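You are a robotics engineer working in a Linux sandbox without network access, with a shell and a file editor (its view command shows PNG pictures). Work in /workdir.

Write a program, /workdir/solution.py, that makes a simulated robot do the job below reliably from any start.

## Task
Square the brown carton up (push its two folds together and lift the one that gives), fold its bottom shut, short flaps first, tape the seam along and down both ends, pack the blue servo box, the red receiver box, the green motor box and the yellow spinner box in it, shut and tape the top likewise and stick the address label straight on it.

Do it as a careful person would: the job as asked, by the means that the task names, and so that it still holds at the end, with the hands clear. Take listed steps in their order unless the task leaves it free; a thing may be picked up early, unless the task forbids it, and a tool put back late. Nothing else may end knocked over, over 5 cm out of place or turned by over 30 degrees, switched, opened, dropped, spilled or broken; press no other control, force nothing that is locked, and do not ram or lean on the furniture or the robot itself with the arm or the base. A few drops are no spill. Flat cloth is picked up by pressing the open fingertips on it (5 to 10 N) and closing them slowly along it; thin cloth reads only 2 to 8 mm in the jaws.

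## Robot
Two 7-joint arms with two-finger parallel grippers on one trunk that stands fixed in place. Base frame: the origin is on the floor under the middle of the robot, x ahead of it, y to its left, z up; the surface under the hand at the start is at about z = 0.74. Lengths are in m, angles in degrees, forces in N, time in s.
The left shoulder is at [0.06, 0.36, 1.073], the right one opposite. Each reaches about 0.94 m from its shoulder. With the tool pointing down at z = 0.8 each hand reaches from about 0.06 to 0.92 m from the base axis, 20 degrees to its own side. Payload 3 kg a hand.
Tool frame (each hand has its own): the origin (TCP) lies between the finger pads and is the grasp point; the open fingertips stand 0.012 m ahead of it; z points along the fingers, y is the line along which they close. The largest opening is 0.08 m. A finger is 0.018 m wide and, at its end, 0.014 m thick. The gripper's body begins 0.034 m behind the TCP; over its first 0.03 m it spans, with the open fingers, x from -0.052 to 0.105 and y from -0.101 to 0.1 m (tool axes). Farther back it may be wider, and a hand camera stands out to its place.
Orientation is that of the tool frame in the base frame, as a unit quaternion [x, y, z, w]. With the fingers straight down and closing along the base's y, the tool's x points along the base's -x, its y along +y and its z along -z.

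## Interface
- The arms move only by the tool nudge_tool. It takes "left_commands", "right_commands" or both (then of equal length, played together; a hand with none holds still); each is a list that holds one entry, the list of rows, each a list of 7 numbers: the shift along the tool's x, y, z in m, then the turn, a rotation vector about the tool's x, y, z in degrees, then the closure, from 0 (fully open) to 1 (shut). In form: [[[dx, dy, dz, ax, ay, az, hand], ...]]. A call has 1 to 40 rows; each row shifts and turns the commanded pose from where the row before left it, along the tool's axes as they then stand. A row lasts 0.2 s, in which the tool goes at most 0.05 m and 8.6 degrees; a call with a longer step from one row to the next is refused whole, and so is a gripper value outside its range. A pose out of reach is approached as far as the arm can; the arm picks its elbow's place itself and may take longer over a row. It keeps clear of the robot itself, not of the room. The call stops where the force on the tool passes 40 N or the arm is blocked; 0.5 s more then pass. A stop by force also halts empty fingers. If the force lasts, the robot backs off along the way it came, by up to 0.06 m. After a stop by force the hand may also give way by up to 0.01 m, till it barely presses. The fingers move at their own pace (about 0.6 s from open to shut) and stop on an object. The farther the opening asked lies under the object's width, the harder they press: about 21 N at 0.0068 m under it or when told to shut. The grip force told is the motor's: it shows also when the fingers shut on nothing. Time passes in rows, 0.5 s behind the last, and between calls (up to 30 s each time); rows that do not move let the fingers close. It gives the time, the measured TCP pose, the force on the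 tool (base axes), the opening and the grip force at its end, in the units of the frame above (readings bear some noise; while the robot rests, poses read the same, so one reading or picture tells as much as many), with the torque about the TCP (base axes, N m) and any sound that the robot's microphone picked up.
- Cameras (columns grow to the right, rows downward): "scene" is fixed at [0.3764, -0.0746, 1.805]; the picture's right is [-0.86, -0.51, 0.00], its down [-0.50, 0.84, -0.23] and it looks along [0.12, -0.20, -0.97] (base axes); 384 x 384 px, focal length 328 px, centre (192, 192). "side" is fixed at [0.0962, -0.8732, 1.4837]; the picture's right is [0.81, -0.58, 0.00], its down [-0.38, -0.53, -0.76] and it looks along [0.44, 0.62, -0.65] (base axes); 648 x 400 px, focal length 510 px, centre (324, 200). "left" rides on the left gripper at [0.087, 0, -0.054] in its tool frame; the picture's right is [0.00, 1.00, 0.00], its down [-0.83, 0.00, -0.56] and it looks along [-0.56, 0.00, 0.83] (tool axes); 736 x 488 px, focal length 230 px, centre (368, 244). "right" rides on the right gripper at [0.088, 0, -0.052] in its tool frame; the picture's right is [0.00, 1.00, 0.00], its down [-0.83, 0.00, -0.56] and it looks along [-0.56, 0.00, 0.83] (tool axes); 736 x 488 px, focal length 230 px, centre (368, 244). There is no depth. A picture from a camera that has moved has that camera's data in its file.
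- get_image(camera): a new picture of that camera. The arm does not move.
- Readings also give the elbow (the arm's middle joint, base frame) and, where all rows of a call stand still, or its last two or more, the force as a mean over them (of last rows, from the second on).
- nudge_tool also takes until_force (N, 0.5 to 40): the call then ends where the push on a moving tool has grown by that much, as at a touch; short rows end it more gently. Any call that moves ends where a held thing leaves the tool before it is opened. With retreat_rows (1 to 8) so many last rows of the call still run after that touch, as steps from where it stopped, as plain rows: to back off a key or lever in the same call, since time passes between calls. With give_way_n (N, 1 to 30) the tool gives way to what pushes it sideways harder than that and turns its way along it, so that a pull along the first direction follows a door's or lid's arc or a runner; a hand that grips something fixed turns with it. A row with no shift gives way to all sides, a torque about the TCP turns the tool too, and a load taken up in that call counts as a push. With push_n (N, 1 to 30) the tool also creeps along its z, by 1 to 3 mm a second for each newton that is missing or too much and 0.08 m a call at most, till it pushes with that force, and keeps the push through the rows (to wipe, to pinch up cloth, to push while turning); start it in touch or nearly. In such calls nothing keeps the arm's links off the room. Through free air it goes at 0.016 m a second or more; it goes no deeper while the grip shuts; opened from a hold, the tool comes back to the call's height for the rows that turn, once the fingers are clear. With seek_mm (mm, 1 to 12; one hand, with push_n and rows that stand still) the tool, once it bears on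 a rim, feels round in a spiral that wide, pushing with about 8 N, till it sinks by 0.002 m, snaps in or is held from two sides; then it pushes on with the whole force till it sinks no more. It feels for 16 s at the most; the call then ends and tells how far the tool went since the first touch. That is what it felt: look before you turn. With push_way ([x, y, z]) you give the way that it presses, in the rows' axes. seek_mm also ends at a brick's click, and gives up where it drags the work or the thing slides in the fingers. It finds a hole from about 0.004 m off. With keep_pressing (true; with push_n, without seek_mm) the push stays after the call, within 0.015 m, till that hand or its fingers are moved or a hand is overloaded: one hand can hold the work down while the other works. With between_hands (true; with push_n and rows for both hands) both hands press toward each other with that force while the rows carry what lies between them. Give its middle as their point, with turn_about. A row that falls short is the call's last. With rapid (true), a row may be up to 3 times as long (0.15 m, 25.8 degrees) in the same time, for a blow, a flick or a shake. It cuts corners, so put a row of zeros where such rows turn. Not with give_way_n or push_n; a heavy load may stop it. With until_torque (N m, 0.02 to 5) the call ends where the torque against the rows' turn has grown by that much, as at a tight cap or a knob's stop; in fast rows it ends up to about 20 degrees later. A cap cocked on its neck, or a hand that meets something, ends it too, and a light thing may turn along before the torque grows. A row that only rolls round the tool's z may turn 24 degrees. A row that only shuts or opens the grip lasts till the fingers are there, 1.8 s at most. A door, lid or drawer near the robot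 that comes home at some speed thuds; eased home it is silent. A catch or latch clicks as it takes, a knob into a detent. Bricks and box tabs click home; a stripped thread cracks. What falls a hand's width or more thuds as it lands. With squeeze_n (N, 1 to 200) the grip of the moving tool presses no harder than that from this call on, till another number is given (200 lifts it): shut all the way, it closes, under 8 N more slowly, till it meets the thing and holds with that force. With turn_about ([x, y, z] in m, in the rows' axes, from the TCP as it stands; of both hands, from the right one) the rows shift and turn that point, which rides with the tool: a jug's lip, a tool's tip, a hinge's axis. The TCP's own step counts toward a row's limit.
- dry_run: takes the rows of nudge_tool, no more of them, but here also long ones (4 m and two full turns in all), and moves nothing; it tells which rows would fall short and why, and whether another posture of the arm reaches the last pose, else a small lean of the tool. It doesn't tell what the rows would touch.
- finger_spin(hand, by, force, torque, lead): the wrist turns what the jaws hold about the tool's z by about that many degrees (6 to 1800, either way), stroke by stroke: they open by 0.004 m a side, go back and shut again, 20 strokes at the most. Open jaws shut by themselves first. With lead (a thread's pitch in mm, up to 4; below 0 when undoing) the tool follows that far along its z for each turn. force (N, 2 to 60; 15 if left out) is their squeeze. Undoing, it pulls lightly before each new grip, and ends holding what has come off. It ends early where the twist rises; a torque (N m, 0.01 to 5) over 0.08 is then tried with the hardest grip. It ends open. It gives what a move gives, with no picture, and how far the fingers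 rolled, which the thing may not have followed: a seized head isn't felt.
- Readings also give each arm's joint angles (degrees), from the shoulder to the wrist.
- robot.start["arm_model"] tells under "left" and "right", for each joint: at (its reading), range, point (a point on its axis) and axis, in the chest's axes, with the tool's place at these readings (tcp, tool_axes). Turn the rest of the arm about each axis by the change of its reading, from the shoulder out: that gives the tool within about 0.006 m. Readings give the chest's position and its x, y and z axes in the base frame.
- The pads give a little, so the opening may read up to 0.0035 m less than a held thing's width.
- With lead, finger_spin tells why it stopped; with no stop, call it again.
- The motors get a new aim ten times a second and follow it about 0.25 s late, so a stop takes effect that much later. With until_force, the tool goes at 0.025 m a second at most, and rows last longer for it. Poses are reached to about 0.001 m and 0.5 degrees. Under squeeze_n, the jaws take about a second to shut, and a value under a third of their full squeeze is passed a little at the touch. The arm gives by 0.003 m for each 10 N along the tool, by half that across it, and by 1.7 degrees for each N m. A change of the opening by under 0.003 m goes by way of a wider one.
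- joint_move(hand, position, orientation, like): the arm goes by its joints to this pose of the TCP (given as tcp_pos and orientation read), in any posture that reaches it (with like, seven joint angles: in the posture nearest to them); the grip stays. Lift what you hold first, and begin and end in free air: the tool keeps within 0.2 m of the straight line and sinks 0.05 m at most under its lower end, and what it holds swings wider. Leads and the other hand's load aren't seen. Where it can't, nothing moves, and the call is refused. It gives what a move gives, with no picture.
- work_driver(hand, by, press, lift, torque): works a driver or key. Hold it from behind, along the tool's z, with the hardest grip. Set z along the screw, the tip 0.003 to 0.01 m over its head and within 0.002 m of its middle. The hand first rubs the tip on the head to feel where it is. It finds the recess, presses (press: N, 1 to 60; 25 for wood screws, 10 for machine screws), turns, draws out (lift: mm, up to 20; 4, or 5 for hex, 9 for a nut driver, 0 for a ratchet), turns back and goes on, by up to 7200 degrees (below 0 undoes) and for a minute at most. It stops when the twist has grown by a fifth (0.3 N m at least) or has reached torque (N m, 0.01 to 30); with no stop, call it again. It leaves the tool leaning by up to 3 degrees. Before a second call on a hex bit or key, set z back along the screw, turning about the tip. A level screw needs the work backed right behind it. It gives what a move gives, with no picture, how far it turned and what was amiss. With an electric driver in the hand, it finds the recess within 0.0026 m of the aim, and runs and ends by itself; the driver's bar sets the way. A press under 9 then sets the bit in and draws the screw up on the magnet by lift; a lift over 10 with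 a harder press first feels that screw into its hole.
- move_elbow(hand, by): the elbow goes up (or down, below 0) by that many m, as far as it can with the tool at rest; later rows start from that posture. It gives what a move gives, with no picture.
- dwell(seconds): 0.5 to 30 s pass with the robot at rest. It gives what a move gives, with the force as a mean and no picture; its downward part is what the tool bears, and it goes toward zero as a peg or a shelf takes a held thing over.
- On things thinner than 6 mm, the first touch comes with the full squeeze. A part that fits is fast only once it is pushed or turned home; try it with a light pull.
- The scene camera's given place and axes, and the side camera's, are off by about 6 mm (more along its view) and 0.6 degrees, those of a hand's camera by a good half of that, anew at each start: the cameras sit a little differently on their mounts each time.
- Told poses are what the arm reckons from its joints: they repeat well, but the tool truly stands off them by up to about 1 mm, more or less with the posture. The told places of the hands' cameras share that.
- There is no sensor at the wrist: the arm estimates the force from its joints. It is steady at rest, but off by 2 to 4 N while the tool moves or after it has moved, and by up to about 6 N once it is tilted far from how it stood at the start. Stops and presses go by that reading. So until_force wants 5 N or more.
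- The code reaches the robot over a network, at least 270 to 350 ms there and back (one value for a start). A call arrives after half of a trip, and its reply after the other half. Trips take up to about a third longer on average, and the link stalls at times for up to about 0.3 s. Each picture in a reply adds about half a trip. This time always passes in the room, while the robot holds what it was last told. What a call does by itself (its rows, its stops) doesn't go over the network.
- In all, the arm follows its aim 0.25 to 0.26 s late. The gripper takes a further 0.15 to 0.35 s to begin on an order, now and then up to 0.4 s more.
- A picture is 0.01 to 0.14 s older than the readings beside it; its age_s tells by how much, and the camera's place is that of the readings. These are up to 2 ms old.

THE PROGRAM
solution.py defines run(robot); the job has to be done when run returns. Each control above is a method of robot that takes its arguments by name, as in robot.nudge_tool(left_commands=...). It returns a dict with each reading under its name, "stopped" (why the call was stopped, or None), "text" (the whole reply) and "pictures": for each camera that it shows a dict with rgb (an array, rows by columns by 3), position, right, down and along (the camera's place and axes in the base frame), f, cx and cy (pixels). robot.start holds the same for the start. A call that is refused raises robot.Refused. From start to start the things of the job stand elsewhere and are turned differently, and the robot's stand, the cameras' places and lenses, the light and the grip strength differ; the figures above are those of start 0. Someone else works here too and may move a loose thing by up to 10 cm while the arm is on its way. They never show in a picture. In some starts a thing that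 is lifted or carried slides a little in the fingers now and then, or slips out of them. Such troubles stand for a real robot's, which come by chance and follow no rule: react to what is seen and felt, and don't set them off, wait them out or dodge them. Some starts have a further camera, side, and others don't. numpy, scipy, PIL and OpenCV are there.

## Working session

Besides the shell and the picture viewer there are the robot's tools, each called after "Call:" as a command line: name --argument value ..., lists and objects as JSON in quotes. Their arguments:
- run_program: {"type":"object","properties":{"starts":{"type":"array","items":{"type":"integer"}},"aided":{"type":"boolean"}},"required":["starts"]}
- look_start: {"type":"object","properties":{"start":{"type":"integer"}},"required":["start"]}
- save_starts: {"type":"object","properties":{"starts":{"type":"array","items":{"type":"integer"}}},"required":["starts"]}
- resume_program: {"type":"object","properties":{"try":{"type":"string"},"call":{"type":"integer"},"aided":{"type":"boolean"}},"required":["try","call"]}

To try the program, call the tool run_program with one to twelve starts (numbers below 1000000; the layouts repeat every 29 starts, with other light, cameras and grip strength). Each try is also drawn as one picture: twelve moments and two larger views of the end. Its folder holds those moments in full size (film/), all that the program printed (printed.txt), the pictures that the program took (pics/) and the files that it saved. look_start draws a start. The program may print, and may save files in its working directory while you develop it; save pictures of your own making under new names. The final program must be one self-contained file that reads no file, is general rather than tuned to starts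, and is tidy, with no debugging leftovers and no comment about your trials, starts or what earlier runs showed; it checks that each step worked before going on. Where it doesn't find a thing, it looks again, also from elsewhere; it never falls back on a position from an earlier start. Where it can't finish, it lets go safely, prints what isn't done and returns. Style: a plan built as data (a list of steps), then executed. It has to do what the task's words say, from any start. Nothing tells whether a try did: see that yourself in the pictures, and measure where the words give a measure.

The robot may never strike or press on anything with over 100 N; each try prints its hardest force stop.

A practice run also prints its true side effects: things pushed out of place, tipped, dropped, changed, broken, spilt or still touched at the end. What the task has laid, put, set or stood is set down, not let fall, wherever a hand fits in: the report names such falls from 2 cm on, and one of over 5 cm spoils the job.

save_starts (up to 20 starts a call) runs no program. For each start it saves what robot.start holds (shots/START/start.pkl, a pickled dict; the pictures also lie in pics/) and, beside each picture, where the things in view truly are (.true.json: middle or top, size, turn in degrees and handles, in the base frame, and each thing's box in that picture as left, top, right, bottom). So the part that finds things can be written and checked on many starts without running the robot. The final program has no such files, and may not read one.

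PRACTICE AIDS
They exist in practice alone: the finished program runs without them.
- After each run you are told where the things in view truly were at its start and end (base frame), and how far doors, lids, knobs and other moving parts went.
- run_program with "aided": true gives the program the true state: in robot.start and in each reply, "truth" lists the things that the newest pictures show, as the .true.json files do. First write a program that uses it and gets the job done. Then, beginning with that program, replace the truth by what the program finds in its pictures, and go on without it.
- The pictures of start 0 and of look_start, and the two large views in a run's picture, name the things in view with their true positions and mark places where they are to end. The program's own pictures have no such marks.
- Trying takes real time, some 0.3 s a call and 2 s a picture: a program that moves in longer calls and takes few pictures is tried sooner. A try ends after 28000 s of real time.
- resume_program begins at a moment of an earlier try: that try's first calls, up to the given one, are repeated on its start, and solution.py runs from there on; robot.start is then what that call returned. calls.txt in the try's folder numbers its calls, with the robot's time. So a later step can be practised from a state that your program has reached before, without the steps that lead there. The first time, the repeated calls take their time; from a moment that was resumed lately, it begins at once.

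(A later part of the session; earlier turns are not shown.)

```bash
cd /workdir; cat src/p4*.py src/p7*.py
```

```text
# ---------------------------------------------------------------- the things

class Carton:
    """Where the carton is and how it stands: lying (middle None) with its wall's angle, or upright with its flaps'."""

    def __init__(self, site, middle, angles, skew=0.0):
        self.site, self.middle, self.angles, self.skew = vec(*site), middle, vec(*angles), skew

    def top(self):
        """The height of the shut flaps."""
        return self.middle + HEIGHT + CARD

    def shape(self, *angles):
        return tube_shape(angles[0]) if self.middle is None else upright_shape(self.middle, *angles)

    def pieces(self):
        return [at(self.site, piece) for piece in self.shape(*self.angles, self.skew)]

    def solids(self):
        if self.middle is None:
            corners = np.vstack(self.shape(*self.angles))
            return [Solid(at(self.site, block(corners.min(axis=0), corners.max(axis=0))))]
        return [Solid(piece) for piece in self.pieces()]

    def fitted(self, pictures, values, leeway, **options):
        """The carton fitted to the pictures from these values on, and the share of its outline that agrees."""
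        spread = SITE_SPREAD + (leeway,) * len(self.angles) + (2,)
        values, support = fit(pictures, "card", standing(self.shape), values, spread, **options)
        return Carton(values[:3], self.middle, values[3:-1], values[-1]), support

    def values(self):
        return vec(*self.site, *self.angles, self.skew)

    def refit(self, pictures):
        """The carton as the pictures show it near its site, with any angles."""
        choices = np.arange(2, 120, 8) if self.middle is None else np.arange(-110, 91, 10)
        model, values = standing(self.shape), self.fitted(pictures, self.values(), 5)[0].values()
        for index in range(3, len(values) - 1):
            trials = [np.where(np.arange(len(values)) == index, angle, values) for angle in (values[index], *choices)]
            values = max(trials, key=lambda trial: overlap(pictures, "card", model(trial)) - 2 * abs(trial - values).sum())
        return self.fitted(pictures, values, 10)

    def seek(self, pictures, reach=0.14):
        """The same, if it may have been moved."""
        found, (x, y, yaw) = self.refit(pictures), self.site
        others = [(2,), (30,), (60,), (88,)] if self.middle is None else [found[0].angles]
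        for angles in [self.angles] + others:
            if found[1] < 0.55:
                region = x - reach, x + reach, y - reach, y + reach
                site = search(pictures, "card", self.shape(*angles), yaw + np.arange(-84, 85, 6), region)[0]
                found = max(found, Carton(site, self.middle, angles).refit(pictures), key=lambda entry: entry[1])
        return found


Grasp = namedtuple("Grasp", "shortfall hand quarter tilt askew")


class Box:
    """A box, with its size as it stands and the height that it stands on."""

    def __init__(self, site, size, base=TABLE):
        self.site, self.size, self.base = vec(*site), size, base

    def corners(self):
        return at(self.site, box_shape(self.size, self.base)[0])

    def solids(self):
        return [Solid(self.corners())]

    def pose(self, grasp, askew=0):
        R = turn(Z, self.site[2] + 90 * grasp.quarter + askew) @ DOWN @ turn(Y, grasp.tilt)
        return vec(*self.site[:2], self.base + self.size[2] - 0.001), R

    def width(self, grasp):
        return self.size[1 - grasp.quarter % 2]

    def opening(self, grasp):
        return min(self.width(grasp) + 0.022, 0.08)


class Gun:
    def __init__(self, site, lie=GUN_LIES[0]):
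        self.site, self.lie = vec(*site), lie
        self.quarter = round(lie[0] / 90)

    def pieces(self):
        return [at(self.site, piece) for piece in gun_shape(*self.lie)]

    def blocks(self):
        parts = [block((-x, -y, -0.029), (x, y, 0.029)) + GUN_ROLL for x, y in ((0.055, 0.03), (0.03, 0.055))]
        parts += [block((-0.07, -0.013, -0.029), (0.013, 0.03, 0.029)), block(*GUN_HANDLE)]
        return [at(self.site, lying(part, *self.lie)) for part in parts]

    def solids(self):
        return [Solid(corners) for corners in self.blocks()]

    def grasp(self, backward=0):
        """The hand's pose on the handle's upper face; its camera is over the handle at 0 and over the roll at 180."""
        axes = turn(Y, self.lie[1]) @ turn(X, wrap(self.lie[0], 90))
        return placed(self.site, [(lying(GUN_GRASP, *self.lie) + axes[:, 2] * GRASP_OFFSET, axes @ turn(Z, backward) @ DOWN)])[0]

    def load(self, backward=0):
        """Points all over the gun, in the frame of the tool that grasps it."""
        p, R = self.grasp(backward)
        return (thinned(filled(self.blocks()), 0.02) - p) @ R


class Feeder:
    def __init__(self, site):
        self.site = vec(*site)

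    def solids(self):
        label = block((-LABEL[0] / 2, -0.046, LABEL_Z - 0.006), (LABEL[0] / 2, 0.046, LABEL_Z + 0.002))
        return [Solid(at(self.site, corners)) for corners in (block(*FEEDER), label)]


# ---------------------------------------------------------------- where to work

ELBOW_ROOM = 0.012
SQUARING_SHIFT = 0.036
PACKING_TILTS, ANY_TILTS = (22, 12, 30), (10, 0, 22, -12, 34, 46)


def filled(pieces):
    """Points all over the pieces."""
    return np.vstack([a + (b - a) * np.linspace(0, 1, 2 + int(np.linalg.norm(b - a) / 0.025))[:, None]
                      for piece in pieces for a, b in itertools.combinations(piece, 2)])


def thinned(points, pitch=0.012):
    return points[np.unique(np.round(points / pitch), axis=0, return_index=True)[1]]


def lack(needed, had):
    return np.maximum(needed - had, 0)


class Stage:
    """The room that the hands and the carton need at one place of work, in the carton's frame."""

    def __init__(self, wish, footing, pieces, pairs=(), left=(), right=()):
        self.wish, self.footing = vec(*wish), footing
        self.poses = {"left": [*left, *(pair[0] for pair in pairs)], "right": [*right, *(pair[1] for pair in pairs)]}
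        points = np.vstack([filled(pieces)] + [hand_points(pose) for hand in HANDS for pose in self.poses[hand]])
        self.points = thinned(points[(points[:, 2] < TABLE + 0.11) | (points[:, 0] > 0.16)])

    def costs(self, bench, sites):
        """How unfit each of these sites, all of one yaw, is for the work."""
        shifts, yaw = (sites * (1, 1, 0))[:, None], (0, 0, sites[0, 2])
        points = at(yaw, self.points) + shifts
        room = clearance(points, bench.fixtures())
        cost = 3 * lack(0.02, room) + 12 * lack(0.006, room) + 4 * lack(bench.front + self.footing, sites[:, 0])
        for hand in HANDS:
            p, R = map(np.array, zip(*placed(yaw, self.poses[hand])))
            cost += 8 * lack(strain(hand, p + shifts, R).max(axis=1), 0)
        for box in bench.boxes.values():
            cost += 0.012 * (clearance(points, box.solids()) < ELBOW_ROOM)
        return cost + np.linalg.norm((sites - self.wish) * (0.5, 1, 0.002), axis=1)

    def cost(self, bench, site):
        return self.costs(bench, vec(*site)[None])[0]

    def best_site(self, bench, extra=lambda sites: 0):
        grids = [self.wish + plane(ramp(-0.09, 0.09, 0.01), ramp(-0.09, 0.06, 0.01), yaw).reshape(-1, 3) for yaw in (-10, -5, 0, 5, 10)]
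        return np.vstack(grids)[np.argmin(np.concatenate([self.costs(bench, sites) + extra(sites) for sites in grids]))]


def tape_poses(top):
    return [taping(LENGTH + 0.022, top - 0.055, 112), taping(LENGTH, top, 110), taping(-LENGTH - 0.01, top, 20),
            taping(-LENGTH - 0.01, top - 0.055, 20), taping(-LENGTH - 0.05, top - 0.055, 55)]


def stages():
    """The places where the carton is opened, where its bottom is shut, where it is packed, and labelled."""
    high, low, squared = ON_FLAPS + HEIGHT + CARD, ON_BOTTOM + HEIGHT + CARD, (0, -SQUARING_SHIFT - 0.005, 0)
    return {
        "lying": Stage((0.53, -0.3, 0), 0.09, tube_shape(2) + tube_shape(135) + [at(squared, piece) for piece in tube_shape(105)],
                       [(backstop(-0.012, 8), lifter(0, -0.012)), (backstop(0, 28), lifter(90, 0))]
                       + [clamp(TABLE + 0.108, LENGTH + out, 35, 0) for out in (0, 0.03)]),
        "bottom up": Stage((0.565, -0.31, 0), 0.115, [np.vstack([ring(0.135, z) for z in (TABLE, high)])],
                           [clamp(ON_FLAPS, LENGTH + 0.03, 15, 90), placed((0, 0, 90), on_short_flaps(-25)),
                            on_long_flaps(ON_FLAPS, -25), clamp(ON_FLAPS - 0.015, WIDTH + 0.02, 35, -90),
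                            clamp(ON_FLAPS - 0.015, WIDTH, 35, -90)],
                           [over_seam(high, 0), beside_seam(high, 0)], tape_poses(high)),
        "top up": Stage((0.545, -0.315, 0), 0.105, upright_shape(ON_BOTTOM, -60, -25, -125, -125),
                        [clamp(ON_BOTTOM + 0.015, WIDTH + out, 28, 90) for out in (0, 0.03)]
                        + [in_long_flaps(-125), on_long_flaps(ON_BOTTOM, -78)],
                        [on_rim(0), over_seam(low, 0), beside_seam(low, 0)], tape_poses(low) + [on_short_flap(X, -30)]),
        "label": Stage((0.56, -0.31, 0), 0.08, upright_shape(ON_BOTTOM, 90, 90, 90, 90), [],
                       [on_label(0.015, 0), on_label(0.1, 0)], [laying(angle) for angle in (51, 13)]),
    }


class Bench:
    """What is known of the table and the things on it."""

    def __init__(self, front, mat, leaflet):
        self.front, self.mat, self.leaflet = front, mat, leaflet
        self.feeder = self.gun = None
        self.boxes, self.misses = {}, []

    def area(self):
        return self.front, self.front + 0.52, self.mat - 0.85, self.mat - 0.015

    def fixtures(self, gun=True):
        leaflet = Solid(block((0, -0.8, 0), (0.1, -0.2, 0.3)) @ turn(Y, 30).T + vec(self.leaflet, 0, TABLE))
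        kit = Solid(block((0, self.mat - 1.2, TABLE), (1.2, self.mat - 0.88, TABLE + 0.075)))
        return [leaflet, kit] + self.feeder.solids() + (self.gun.solids() if gun else [])

    def solids(self, but=None):
        """Everything on the table except the carton and the named thing."""
        return self.fixtures(but != "gun") + [box.solids()[0] for name, box in self.boxes.items() if name != but]

    def shortfall(self, hand, pose, opening, solids):
        """What a hand lacks in room and reach to come to a pose on a box, and a lesser cost for comfort."""
        cloths = Solid(block((0, self.mat + 0.025, TABLE), (1.2, 0.6, TABLE + 0.085)))
        way = pose, backed(pose, 0.03), backed(pose, 0.075), moved(backed(pose, 0.075), Z * 0.05)
        points, twist = np.vstack([hand_points(station, opening) for station in way]), wrist_turn(hand, pose)
        room, from_cloths = min(clearance(points, solids), points[:, 2].min() - TABLE), clearance(points, [cloths])
        missed = sum(other == hand and np.linalg.norm(p - pose[0]) < 0.012 and np.linalg.norm(between(R, pose[1])) < 0.4
                     for other, (p, R) in self.misses)
        return (lack(0.005, room) + lack(strain(hand, *pose), 0.012) + 0.001 * lack(twist, 138) + 0.1 * lack(-0.01, from_cloths)
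                + 0.02 * missed,
                0.1 * lack(0.015, min(room, from_cloths)) + 3e-6 * twist)

    def best_grasp(self, box, solids, tilts=ANY_TILTS, hands=HANDS):
        """The grasp with most room and easiest reach."""
        ranked = []
        for choice in itertools.product(hands, range(4), tilts, (0, -12, 12)):
            grasp = Grasp(0, *choice)
            shortfall, cost = self.shortfall(grasp.hand, box.pose(grasp, grasp.askew), box.opening(grasp), solids)
            cost += 2e-5 * (abs(grasp.tilt - tilts[0]) + 4 * abs(grasp.askew)) + 0.02 * box.width(grasp) + 5e-4 * (grasp.hand == "left")
            ranked.append((shortfall + cost, grasp._replace(shortfall=shortfall)))
        return min(ranked)[1]

    def packing_grasp(self, box, solids):
        return self.best_grasp(box, solids, PACKING_TILTS, ["right"])

    def slide(self, start, goal):
        """The sites through which the flat carton is best drawn from one site to another."""
        points, fixtures = thinned(filled(tube_shape(2))), self.fixtures()
        first, last = beside(start, 0, -0.075), beside(goal, 0, -0.075)
        ways = [np.vstack([np.linspace(first, first + (last - first) * shares + vec(*detour, 0), 7),
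                           np.linspace(first + (last - first) * shares + vec(*detour, 0), last, 7)[1:]])
                for shares in ((0.5, 0.5, 0.5), (0.7, 0.7, 0.1), (0.1, 0.1, 0.9), (1, 0, 0.5), (0, 1, 0.5))
                for detour in ((0, 0), (-0.025, 0), (0, 0.02), (0, -0.02))]

        def cost(way):
            room = clearance(np.array([at(beside(site, 0, 0.075), points) for site in way]), fixtures)
            return np.sum(lack(0.015, room)) + 0.05 * np.linalg.norm(np.diff(way[:, :2], axis=0), axis=1).sum()

        return [beside(site, 0, 0.075) for site in min(ways, key=cost)]

    def spot_for(self, name, grasp, busy, carton):
        """The box put down anew, out of the busy points, where it can be taken from beside the carton's solids."""
        box, solids = self.boxes[name], self.solids(name)
        on_gun = hand_points(self.gun.grasp(), 0.075)
        busy = np.vstack([busy, on_gun[on_gun[:, 2] < TABLE + 0.075]])
        grid = plane(ramp(self.front + 0.045, 0.84, 0.015), ramp(self.mat - 0.78, self.mat - 0.04, 0.015), TABLE + 0.02).reshape(-1, 3)
        room = np.minimum(clearance(grid[:, None], solids), cKDTree(busy[:, :2]).query(grid[:, :2])[0])
        costs = (6 * lack(0.06, room) + 0.3 * np.linalg.norm(grid[:, :2] - box.site[:2], axis=1)
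                 + 6 * lack(strain(grasp.hand, grid, DOWN), 0.03))
        ranked = []
        for index, heading in itertools.product(np.argsort(costs)[:90], (0, 90, 180, -90)):
            there = Box((*grid[index, :2], heading - 90 * grasp.quarter), box.size)
            shortfall = (self.shortfall(grasp.hand, there.pose(grasp), box.opening(grasp), solids)[0]
                         + lack(0.014, clearance(busy, there.solids())) + lack(0.012, clearance(filled([there.corners()]), solids)))
            ranked.append((costs[index] + 30 * shortfall + 1e-4 * abs(wrap(there.site[2] - box.site[2])), there))
        ranked = sorted(ranked, key=lambda entry: entry[0])[:30]
        return min(ranked, key=lambda entry: entry[0] + 20 * self.packing_grasp(entry[1], solids + carton).shortfall)[1]

    def gun_way(self, first, last, load, carton):
        """The right hand's way with the gun, no higher than the table and the things on it demand."""
        solids = self.solids("gun") + carton + [Solid(block((0, -2, 0), (2, 2, TABLE)))]
        way, levels = [within_reach("right", pose) for pose in blend("right", first, last, 20)], TABLE + np.arange(0.03, 0.5, 0.01)

        def lowest(p, R):
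            points = np.vstack([load @ R.T, hand_points((0, R), 0.02)]) + p * (1, 1, 0)
            return levels[clearance(points + levels[:, None, None] * Z, solids) < 0.03].max(initial=levels[0]) + 0.01

        heights = vec(first[0][2], *(lowest(*pose) for pose in way[1:-1]), last[0][2])
        apart = np.abs(np.subtract.outer(range(len(way)), range(len(way))))
        heights = np.max(heights - 0.03 * lack(apart, 1), axis=1)
        return [(vec(*p[:2], z), R) for (p, R), z in zip(way, heights)] + [last]
ATTEMPTS = 5


def attempt(robot, name, action, *arguments):
    """Tells whether the action went through."""
    try:
        action(*arguments)
        return True
    except (Trouble, robot.Refused, ValueError) as trouble:
        print(f"While trying to {name}: {trouble}")
        return False


def run(robot):
    job, index, settled, setbacks = Job(robot), 0, True, [0] * len(PLAN)
    while index < len(PLAN) and max(setbacks) < ATTEMPTS:
        step = PLAN[index]
        if not settled:
            settled = attempt(robot, "find the things again", job.recover)
            setbacks[index] += not settled
        elif attempt(robot, step.name, step.action, job, *step.arguments):
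            index += 1
        else:
            setbacks[index] += 1
            index, settled = index - step.back, False
    if index < len(PLAN):
        attempt(robot, "let go", job.let_go)
        print("Not done: " + "; ".join(step.name for step in PLAN[index:]))
    else:
        print("The carton is packed, taped and labelled.")
```

```bash
cd /workdir; sed -n 1,360p src/p6*.py
```

```text
# ---------------------------------------------------------------- the job

# Where the hands wait, and the arms' joint angles there.
PARK = {"left": (vec(0.35, 0.35, 1.1), DOWN), "right": (vec(0.45, -0.62, 1.1), DOWN)}
POSTURE = {"left": (0, -50, 0, 157, 0, 74, 0), "right": (-33, -15, 0, 130, 0, 65, -33)}
# For taping the right shoulder is turned, to keep clear of the gun's handle.
GUN_POSTURE = (0, -18, -31, 130, -10, 65, -26)

# Opening the flat carton: the raised wall's angle and how far each hand pushes its fold in.
POP = [(0, 0.002), (6, 0.002), (6, 0.008), (12, 0.006), (18, 0.005), (24, 0.004), (30, 0.003)] + [(a, 0.002) for a in range(34, 91, 4)]

# The tape gun's way, in stretches. Each has the roller's stations as (x beyond the carton's end, z over its top, pitch),
# a pace, and perhaps the push (x, z) with which the carton should bear the roller at its end.
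UP_FAR_END = [
    ([(0.03, 0.045, 102), (0.021, 0, 108), (0.019, -0.054, 112)], 0.015, None),
    ([(0.001, -0.038, 112)], 0.003, None),
    ([(0.001, -0.003, 112)], 0.006, None),
    ([(0.001, 0.012, 112), (0.002, 0.019, 108), (-0.006, 0.019, 97), (-0.008, 0.011, 95)], 0.003, (0, 2)),
    ([(-0.014, 0.008, 93)], 0.003, (0, 8)),
    ([(-0.034, 0.008, 89)], 0.005, (0, 8)),
    ([(-0.068, 0.008, 85)], 0.006, (0, 8)),
]
DOWN_NEAR_END = [
    ([(-0.105, 0.008, 83)], 0.008, (0, 8)),
    ([(-0.062, 0.008, 80)], 0.008, (0, 8)),
    ([(-0.025, 0.008, 72), (0.002, 0.008, 62)], 0.008, None),
    ([(0.016, 0.008, 55), (0.015, -0.003, 20), (0.007, -0.005, 20)], 0.004, (-6, 0)),
    ([(0.007, -0.017, 20)], 0.004, (-6, 0)),
    ([(0.007, -0.044, 20)], 0.006, None),
    ([(0.018, -0.05, 25), (0.02, -0.05, 55), (0.064, -0.05, 55)], 0.005, None),
    ([(0.074, 0.05, 62)], 0.02, None),
]
GUN_STIFFNESS = 2000

# Where the left camera looks at the carton from, as (x, y, height over it); the right one stands opposite.
SIDE_VIEWS = (-0.08, 0.2, 0.17), (0.05, 0.22, 0.26)


class Roller:
    """Leads the held tape gun over the carton. Its slide along the handle is felt, its slide across is seen."""

    def __init__(self, arms, eyes, carton):
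        self.arms, self.eyes, self.carton = arms, eyes, carton
        self.handle = (block(*GUN_HANDLE) - GUN_GRASP - Z * GRASP_OFFSET) @ DOWN
        self.slide, self.first, self.rest = np.zeros(3), np.zeros(3), None
        self.see_slide()
        self.first, self.slide = self.slide, np.zeros(3)

    def see_slide(self):
        require(self.arms.width("right") > 0.01, "the tape gun slipped out")
        slide, support = self.eyes.slide_of(*self.eyes.look("right"), "red", self.handle, Z)
        if support > 0.5:
            self.slide[1:] = (slide - self.first)[1:]

    def run(self, stretches, end):
        arms, site, top = self.arms, self.carton.site, self.carton.top()
        for stations, pace, push in stretches:
            self.see_slide()
            way = placed(site, [taping(end * (LENGTH + x), top + z, pitch) for x, z, pitch in stations])
            arms.go("right", *(allow_for(self.slide, pose) for pose in way), pace=pace, degrees=3.5)
            self.rest = arms.force("right") if self.rest is None else self.rest
            if push:
                wanted = vec(push[0], 0, push[1])
                missing = (wanted - arms.force("right") + self.rest) @ unit(wanted)
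                self.slide[0] = np.clip(self.slide[0] + missing / GUN_STIFFNESS, -0.02, 0.012)


class Job:
    def __init__(self, robot):
        self.arms = Arms(robot)
        self.eyes = Eyes(robot, self.arms)
        self.stages, self.sites, self.packed = stages(), {}, {}
        self.bench = self.carton = self.doubted = self.sought = self.gun_home = None
        self.laden, self.put_down = (), None

    # ---- getting about, and looking

    def ceiling(self):
        """The height at which a hand passes over everything."""
        return max(TABLE + 0.115, np.vstack(self.carton.pieces())[:, 2].max() + 0.03) if self.carton else TABLE + 0.16

    def reach(self, site, left=None, right=None, opening=0.0):
        """Take the empty hands over everything to poses of a site's frame. A hand without a pose gets out of the way."""
        poses = {hand: pose for hand, pose in zip(HANDS, (left, right)) if pose and hand not in self.laden}
        self.arms.opening.update(dict.fromkeys(poses, opening))
        self.arms.travel(self.ceiling() + 0.1 * bool(self.laden), **{**PARK, **dict(zip(poses, placed(site, poses.values())))})
        self.arms.settle()

    def park(self, *hands, posture=None):
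        """Take empty hands to where they wait, and undo what their arms have wound up."""
        for hand in hands:
            with contextlib.suppress(OutOfReach):
                self.arms.travel(self.ceiling() + 0.06, **{hand: PARK[hand]}, tries=1)
            self.arms.take_posture(hand, PARK[hand], posture or POSTURE[hand])

    def look_from(self, **views):
        self.reach((0, 0, 0), **{hand: within_reach(hand, pose) for hand, pose in views.items()}, opening=0.08)
        return self.eyes.look(*(hand for hand in views if hand not in self.laden))

    def look_over(self, site, height, aside=0.13):
        """Two pictures of a place, by the nearer hand."""
        hand = "left" if site[1] > -0.22 else "right"
        views = placed((*site[:2], 0), [facing(-aside, y, height, TABLE) for y in (-0.05, 0.05)])
        return [picture for pose in views for picture in self.look_from(**{hand: pose})]

    def hidden(self, pictures, *things):
        for picture, thing in itertools.product(pictures, things):
            picture.hide(thing.pieces())
        return pictures

    def locate(self, name, pictures, finder, *hiding, enough=0.5, otherwise=None):
        """Find a thing in the pictures, and look closer if they leave a doubt."""
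        thing, support = finder(self.hidden(pictures, *hiding))
        if support < enough:
            closer = self.hidden(self.look_over(thing.site, max(self.ceiling() + 0.1, 1.0)), *hiding)
            thing, support = likeliest([(thing, min(support, 0.4)), finder(closer), finder(pictures + closer)])
        require(support > 0.35 or otherwise, f"the {name} isn't found")
        return thing if support > 0.35 else otherwise

    def take_stock(self):
        """Find everything that is still on the table."""
        pictures = self.eyes.survey(self.ceiling())
        bench = self.bench = self.bench or Bench(*table_edges(pictures), leaflet_foot(pictures))
        self.carton = self.carton or self.locate("carton", pictures, lambda seen: find_flat(seen, bench))
        bench.feeder = bench.feeder or self.locate("label", pictures, lambda seen: find_feeder(seen, bench))
        tall = [self.carton] * (self.carton.middle is not None)
        bench.gun = self.locate("tape gun", pictures, lambda seen: find_gun(seen, bench), *tall, otherwise=self.gun_home)
        for name in BOXES:
            if name not in self.packed:
                self.locate_box(name, self.hidden(pictures, bench.gun))

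    def locate_box(self, name, pictures):
        """A box stands on the table, unless it has fallen into the carton or onto something."""
        bench, (x, y, _) = self.bench, self.carton.site
        box, support = find_box(pictures, name, bench.area(), [TABLE])
        if support < 0.5 and self.carton.middle == ON_BOTTOM:
            bases = [FLOOR] + [other.base + other.size[2] for other in self.packed.values()]
            inside, more = find_box(self.look_over(self.carton.site, 1.04, 0.04), name, (x - 0.1, x + 0.1, y - 0.07, y + 0.07), bases)
            if more > max(support, 0.25):
                self.packed[name] = inside
                bench.boxes.pop(name, None)
                return
        strayed = name == self.sought or (name in bench.boxes and math.dist(box.site[:2], bench.boxes[name].site[:2]) > 0.012)
        if support < 0.5 or strayed:
            bases, region = TABLE + vec(0, 0.02, 0.04, 0.075, 0.115), np.add(bench.area(), (-0.02, 0, 0, 0.05))
            box = self.locate(f"{name} box", pictures, lambda seen: find_box(seen, name, region, bases), bench.gun, enough=1.1)
        bench.boxes[name] = box

    def see_carton(self):
        """Look at the carton from two sides and take its site and angles from the pictures, which are given back."""
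        corners, pictures = np.vstack(self.carton.pieces()), []
        middle, top = (corners.min(axis=0) + corners.max(axis=0)) / 2, corners[:, 2].max()
        for x, y, above in SIDE_VIEWS:
            height, target = max(top, TABLE + 0.1) + above, max(top - 0.04, TABLE)
            pair = placed((*middle[:2], 0), [facing(x, y, height, target), facing(-x, -y, height, target)])
            pictures += self.look_from(**dict(zip(HANDS, pair)))
            carton, support = self.carton.seek(pictures)
            if support > 0.52 and len(pictures) > 1:
                break
        require(support > 0.4, "the carton isn't found")
        self.carton = carton
        return pictures

    def confirm_carton(self, *hands):
        """A last look from close by; gives the carton's site. A doubt that a full look has cleared isn't raised again."""
        carton, doubted = self.carton, self.doubted
        found, support = carton.fitted(self.eyes.look(*hands), carton.values(), 4, reaches=(20, 12, 8, 5, 4, 3))
        if support > 0.4 and gap(found.site, carton.site) < 0.019:
            return found.site
        self.doubted = carton.site
        require(doubted is not None and gap(doubted, carton.site) < 0.005, "the carton seems to have moved")
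        return carton.site

    # ---- the boxes

    def home_in(self, name, hand, kind, shape, site, pose_at, distances):
        """Bring a hand nearer to a thing in stages, with a look at each. Gives the thing's site."""
        for distance in distances:
            seen, support = fit(self.eyes.look(hand), kind, standing(lambda: shape), site, (0.006, 0.006, 5))
            require(support > 0.2 and gap(seen, site) < 0.016, f"the {name} isn't where it was")
            site = seen
            self.arms.go(hand, backed(pose_at(site), distance), **({"pace": 0.03} if distance else {"until_force": 10}))
        require(np.linalg.norm(self.arms.pose(hand)[0] - pose_at(site)[0]) < 0.005, f"the hand met something at the {name}")
        return site

    def pick(self, name, grasp):
        """Take a box up. Gives its corners in the tool's frame. A grasp that fails is remembered as a miss."""
        arms, box, hand = self.arms, self.bench.boxes[name], grasp.hand
        self.sought = name
        self.bench.misses.append((hand, box.pose(grasp, grasp.askew)))
        self.reach((0, 0, 0), **{hand: backed(box.pose(grasp, grasp.askew), 0.075)}, opening=box.opening(grasp))
        box.site = self.home_in(f"{name} box", hand, name, box_shape(box.size, box.base), box.site,
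                                lambda site: Box(site, box.size, box.base).pose(grasp, grasp.askew), (0.03, 0))
        require(abs(arms.grip(hand, 0) - box.width(grasp) + 0.0015) < 0.005, f"the {name} box isn't gripped")
        self.bench.misses.pop()
        pose = arms.aim[hand]
        self.laden, self.put_down = (hand,), lambda: self.put_back(hand, pose)
        arms.go(hand, moved(backed(pose, 0.04), Z * 0.005), pace=0.02)
        p, R = box.pose(grasp)
        return (box.corners() - p) @ R

    def bring(self, name, hand, pose):
        """Carry a box over everything to the hand's pose."""
        self.arms.travel(self.ceiling() + self.bench.boxes[name].size[2] - 0.004, **{hand: pose})
        require(self.arms.width(hand) > 0.01, f"the {name} box slipped out")

    def set_down(self, hand, pose):
        """Lower the box from over the pose till it stands, and let it go."""
        arms = self.arms
        arms.go(hand, moved(pose, Z * 0.025), pace=0.025)
        arms.go(hand, moved(pose, Z * -0.002), until_force=8, pace=0.005)
        width = arms.width(hand)
        arms.grip(hand, min(width + 0.012, 0.08) if width > 0.01 else 0.06)
        self.laden, self.put_down = (), None
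        arms.shift(hand, Z * 0.06, pace=0.015)

    def put_back(self, hand, pose):
        if self.arms.width(hand) > 0.01:
            self.arms.travel(self.ceiling() + 0.05, **{hand: moved(pose, Z * 0.04)})
            self.set_down(hand, pose)

    def put_aside(self, name, busy, carton):
        """Move a box out of the busy points, to where it can be taken from beside the carton's solids."""
        bench, box = self.bench, self.bench.boxes[name]
        grasp = bench.best_grasp(box, bench.solids(name) + self.carton.solids())
        there = bench.spot_for(name, grasp, busy, carton)
        pose = standing_on(self.pick(name, grasp), there.pose(grasp)[1], there)
        self.bring(name, grasp.hand, moved(pose, Z * 0.045))
        self.set_down(grasp.hand, pose)
        self.check_box(name, grasp.hand, there)
        bench.boxes[name] = there

    def check_box(self, name, hand, there):
        shape = box_shape(there.size, there.base)
        site, support = fit(self.eyes.look(hand), name, standing(lambda: shape), there.site, (0.006, 0.006, 5))
        require(support > 0.22 and gap(site, there.site) < 0.025, f"the {name} box doesn't stand where it was put")
        there.site, self.sought = site, None

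    def choose_sites(self):
        """Where to work. Gives the points that the work takes up."""
        self.sites = {name: stage.best_site(self.bench) for name, stage in self.stages.items() if name != "label"}
        lying, site = self.stages["lying"], self.carton.site
        if lying.cost(self.bench, site) < lying.cost(self.bench, self.sites["lying"]) + 0.03:
            self.sites["lying"] = site
        swept = [at(between_site, filled(tube_shape(2))) for between_site in self.bench.slide(site, self.sites["lying"])]
        return thinned(np.vstack([at(site, self.stages[name].points) for name, site in self.sites.items()] + swept))

    def make_room(self):
        """Put aside the boxes that are in the way of the work, or couldn't be got at beside the open carton."""
        if self.carton.angles[0] > 15:
            return
        bench, busy = self.bench, self.choose_sites()
        carton = Carton(self.sites["top up"], ON_BOTTOM, (-45, -20, -75, -75)).solids()
        waiting = [name for name, box in bench.boxes.items() if clearance(busy, box.solids()) < ELBOW_ROOM
                   or bench.packing_grasp(box, bench.solids(name) + carton).shortfall > 0.004]
        while waiting:
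            name = min(waiting, key=lambda n: bench.best_grasp(bench.boxes[n], bench.solids(n)).shortfall)
            waiting.remove(name)
            self.put_aside(name, busy, carton)

    def slot(self, box, grasp, side):
        """The box as it would stand at one side of the carton, on the floor or on a packed one; the hand's orientation."""
        offset = side * max(0.032, box.size[grasp.quarter % 2] / 2 + 0.004)
        site = beside(self.carton.site, 0, offset, -90 * (side + grasp.quarter))
        column = Box(site, (*box.size[:2], 0.2)).solids()
        tops = [other.base + other.size[2] for other in self.packed.values() if clearance(filled([other.corners()]), column) < -0.006]
        there = Box(site, box.size, max([FLOOR] + tops))
        return there, there.pose(grasp._replace(tilt=PACKING_TILTS[0]))[1]

    def pack(self, name):
        if name in self.packed:
            return
        arms, bench, carton = self.arms, self.bench, self.carton.solids()
        if bench.packing_grasp(bench.boxes[name], bench.solids(name) + carton).shortfall > 0.005:
            self.put_aside(name, at(self.carton.site, self.stages["top up"].points), carton)
        box = bench.boxes[name]
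        grasp = bench.packing_grasp(box, bench.solids(name) + carton)
        side, corners = min((1, -1), key=lambda side: self.slot(box, grasp, side)[0].base), self.pick(name, grasp)
        there, R = self.slot(box, grasp, side)
        self.bring(name, "right", (vec(*there.site[:2], 1.0), R))
        self.carton.site = self.confirm_carton("right")
        there, R = self.slot(box, grasp, side)
        pose = standing_on(corners, R, there)
        arms.go("right", moved(pose, Z * (0.92 - pose[0][2])))
        self.set_down("right", pose)
        arms.go("right", moved(pose, Z * (1.0 - pose[0][2])))
        self.check_box(name, "right", there)
        self.packed[name] = there
        del bench.boxes[name]

    # ---- the carton

    def slide_carton(self):
        """Draw the flat carton under two fingertips to the place where it is opened."""
        self.see_carton()
        arms, start, goal = self.arms, self.carton.site, self.sites["lying"]
        if gap(start, goal) < 0.012 or self.carton.angles[0] > 15:
            return
        self.reach(start, right=on_flat(0.07), opening=0.08)
        self.confirm_carton("right")
        arms.move(right=placed(start, [on_flat(0.015)]))
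        arms.move(right=placed(start, [on_flat(-0.004)]), pace=0.004)
        arms.move(right=[placed(site, [on_flat(-0.004)])[0] for site in self.bench.slide(start, goal)], pace=0.012, degrees=3)
        arms.shift("right", Z * 0.03, pace=0.01)
        self.carton.site = goal
        self.see_carton()
        require(gap(self.carton.site, goal) < 0.02, "the flat carton didn't follow the fingers")

    def square_up(self):
        """Push the folds together, lift the right one, and bend the carton on so that it springs back square."""
        arms, site, angle = self.arms, self.carton.site, self.carton.angles[0]
        stations = [(backstop(inward, np.interp(a, (30, 60), (8, 28))), lifter(a, inward)) for a, inward in POP if a >= min(angle - 6, 72)]
        outside = [moved(pose, Y * 0.014 * side) for pose, side in zip(stations[0], (1, -1))]
        self.reach(site, *(moved(pose, Z * 0.1) for pose in outside))
        self.confirm_carton(*HANDS)
        arms.pair(site, [[moved(pose, Z * 0.008) for pose in outside]], pace=0.02)
        arms.pair(site, [outside] + stations[:3], pace=0.0025)
        if stations[3:]:
            arms.pair(site, stations[3:], pace=0.006, degrees=3)
        arms.move(right=placed(site, [lifter(a, 0.002) for a in ramp(86, 42, 4)] + [lifter(42, -0.008, 0.07)]), pace=0.015)
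        self.overbend(max(angle, 46))
        self.see_carton()
        require(abs(self.carton.angles[0] - 90) < 8, "the carton isn't square")

    def overbend(self, rest):
        """Lead the half-open carton's top over to the left. The left hand stops its base till the right one presses on it."""
        arms, site, first = self.arms, self.carton.site, min(rest - 9, 70)
        clear, upright = 0.15 * sin(min(rest + 6, 90)), beside(site, 0, -0.024)
        rising = [astride(a, max(0.003, clear - 0.15 * sin(a))) for a in ramp(first, 77, 4)]
        arms.opening["right"] = 0.08
        arms.move(right=placed(site, [astride(first, 0.2 - 0.15 * sin(first))]))
        arms.move(right=placed(site, rising) + placed(upright, [astride(96, up) for up in (0.003, -0.001, -0.006)]), pace=0.012)
        arms.shift("left", at((0, 0, site[2]), (0, 0.04, 0.05)), at((0, 0, site[2]), (0, 0.14, 0.2)), pace=0.02)
        arms.move(right=placed(upright, [astride(a, np.interp(a, (100, 120), (-0.006, -0.003))) for a in ramp(96, 135, 2)]))
        arms.wait(3)
        back = [astride(a, np.interp(a, (80, 132), (0.008, 0))) for a in ramp(132, 80, 3)]
        arms.move(right=placed(upright, back + [moved(back[-1], Z * 0.06)]))
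        self.carton = Carton(upright, None, [88])

    def stand_up(self):
        """Take the carton between both hands and tip it onto its top flaps."""
        if self.carton.middle is not None:
            return
        arms, (x, y, _) = self.arms, self.sites["bottom up"]
        site, goal = beside(self.carton.site, 0, -0.108 * cos(self.carton.angles[0])), vec(x, y, 0)
        z, half = TABLE + 0.108, LENGTH - 0.0017
        self.reach(site, *clamp(z + 0.12, LENGTH + 0.03, 35, 0))
        self.confirm_carton(*HANDS)
        arms.pair(site, [clamp(z, LENGTH + 0.03, 35, 0), clamp(z, LENGTH + 0.007, 35, 0)], pace=0.025)
        arms.pair(site, [clamp(z, half, 35, 0)], pace=0.004)
        arms.pair(site, [clamp(z + 0.03, half, 35, 0), clamp(z + 0.1, half, 10, 0)], pace=0.01, degrees=3)
        self.carry([(between_site, clamp(z + 0.1, half, 10, roll, roll / 6000))
                    for between_site, roll in zip(np.linspace(site, goal, 19), np.linspace(0, 90, 19))])
        arms.pair(goal, [clamp(ON_FLAPS + 0.02, half, 15, 90, 0.015)], pace=0.012)
        arms.pair(goal, [clamp(ON_FLAPS, out, 15, 90, 0.015) for out in (half, LENGTH + 0.007, LENGTH + 0.04)], pace=0.004)
        self.carton = Carton((x, y, 90), ON_FLAPS, (0, 0, 0, 0))
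        self.see_carton()
```

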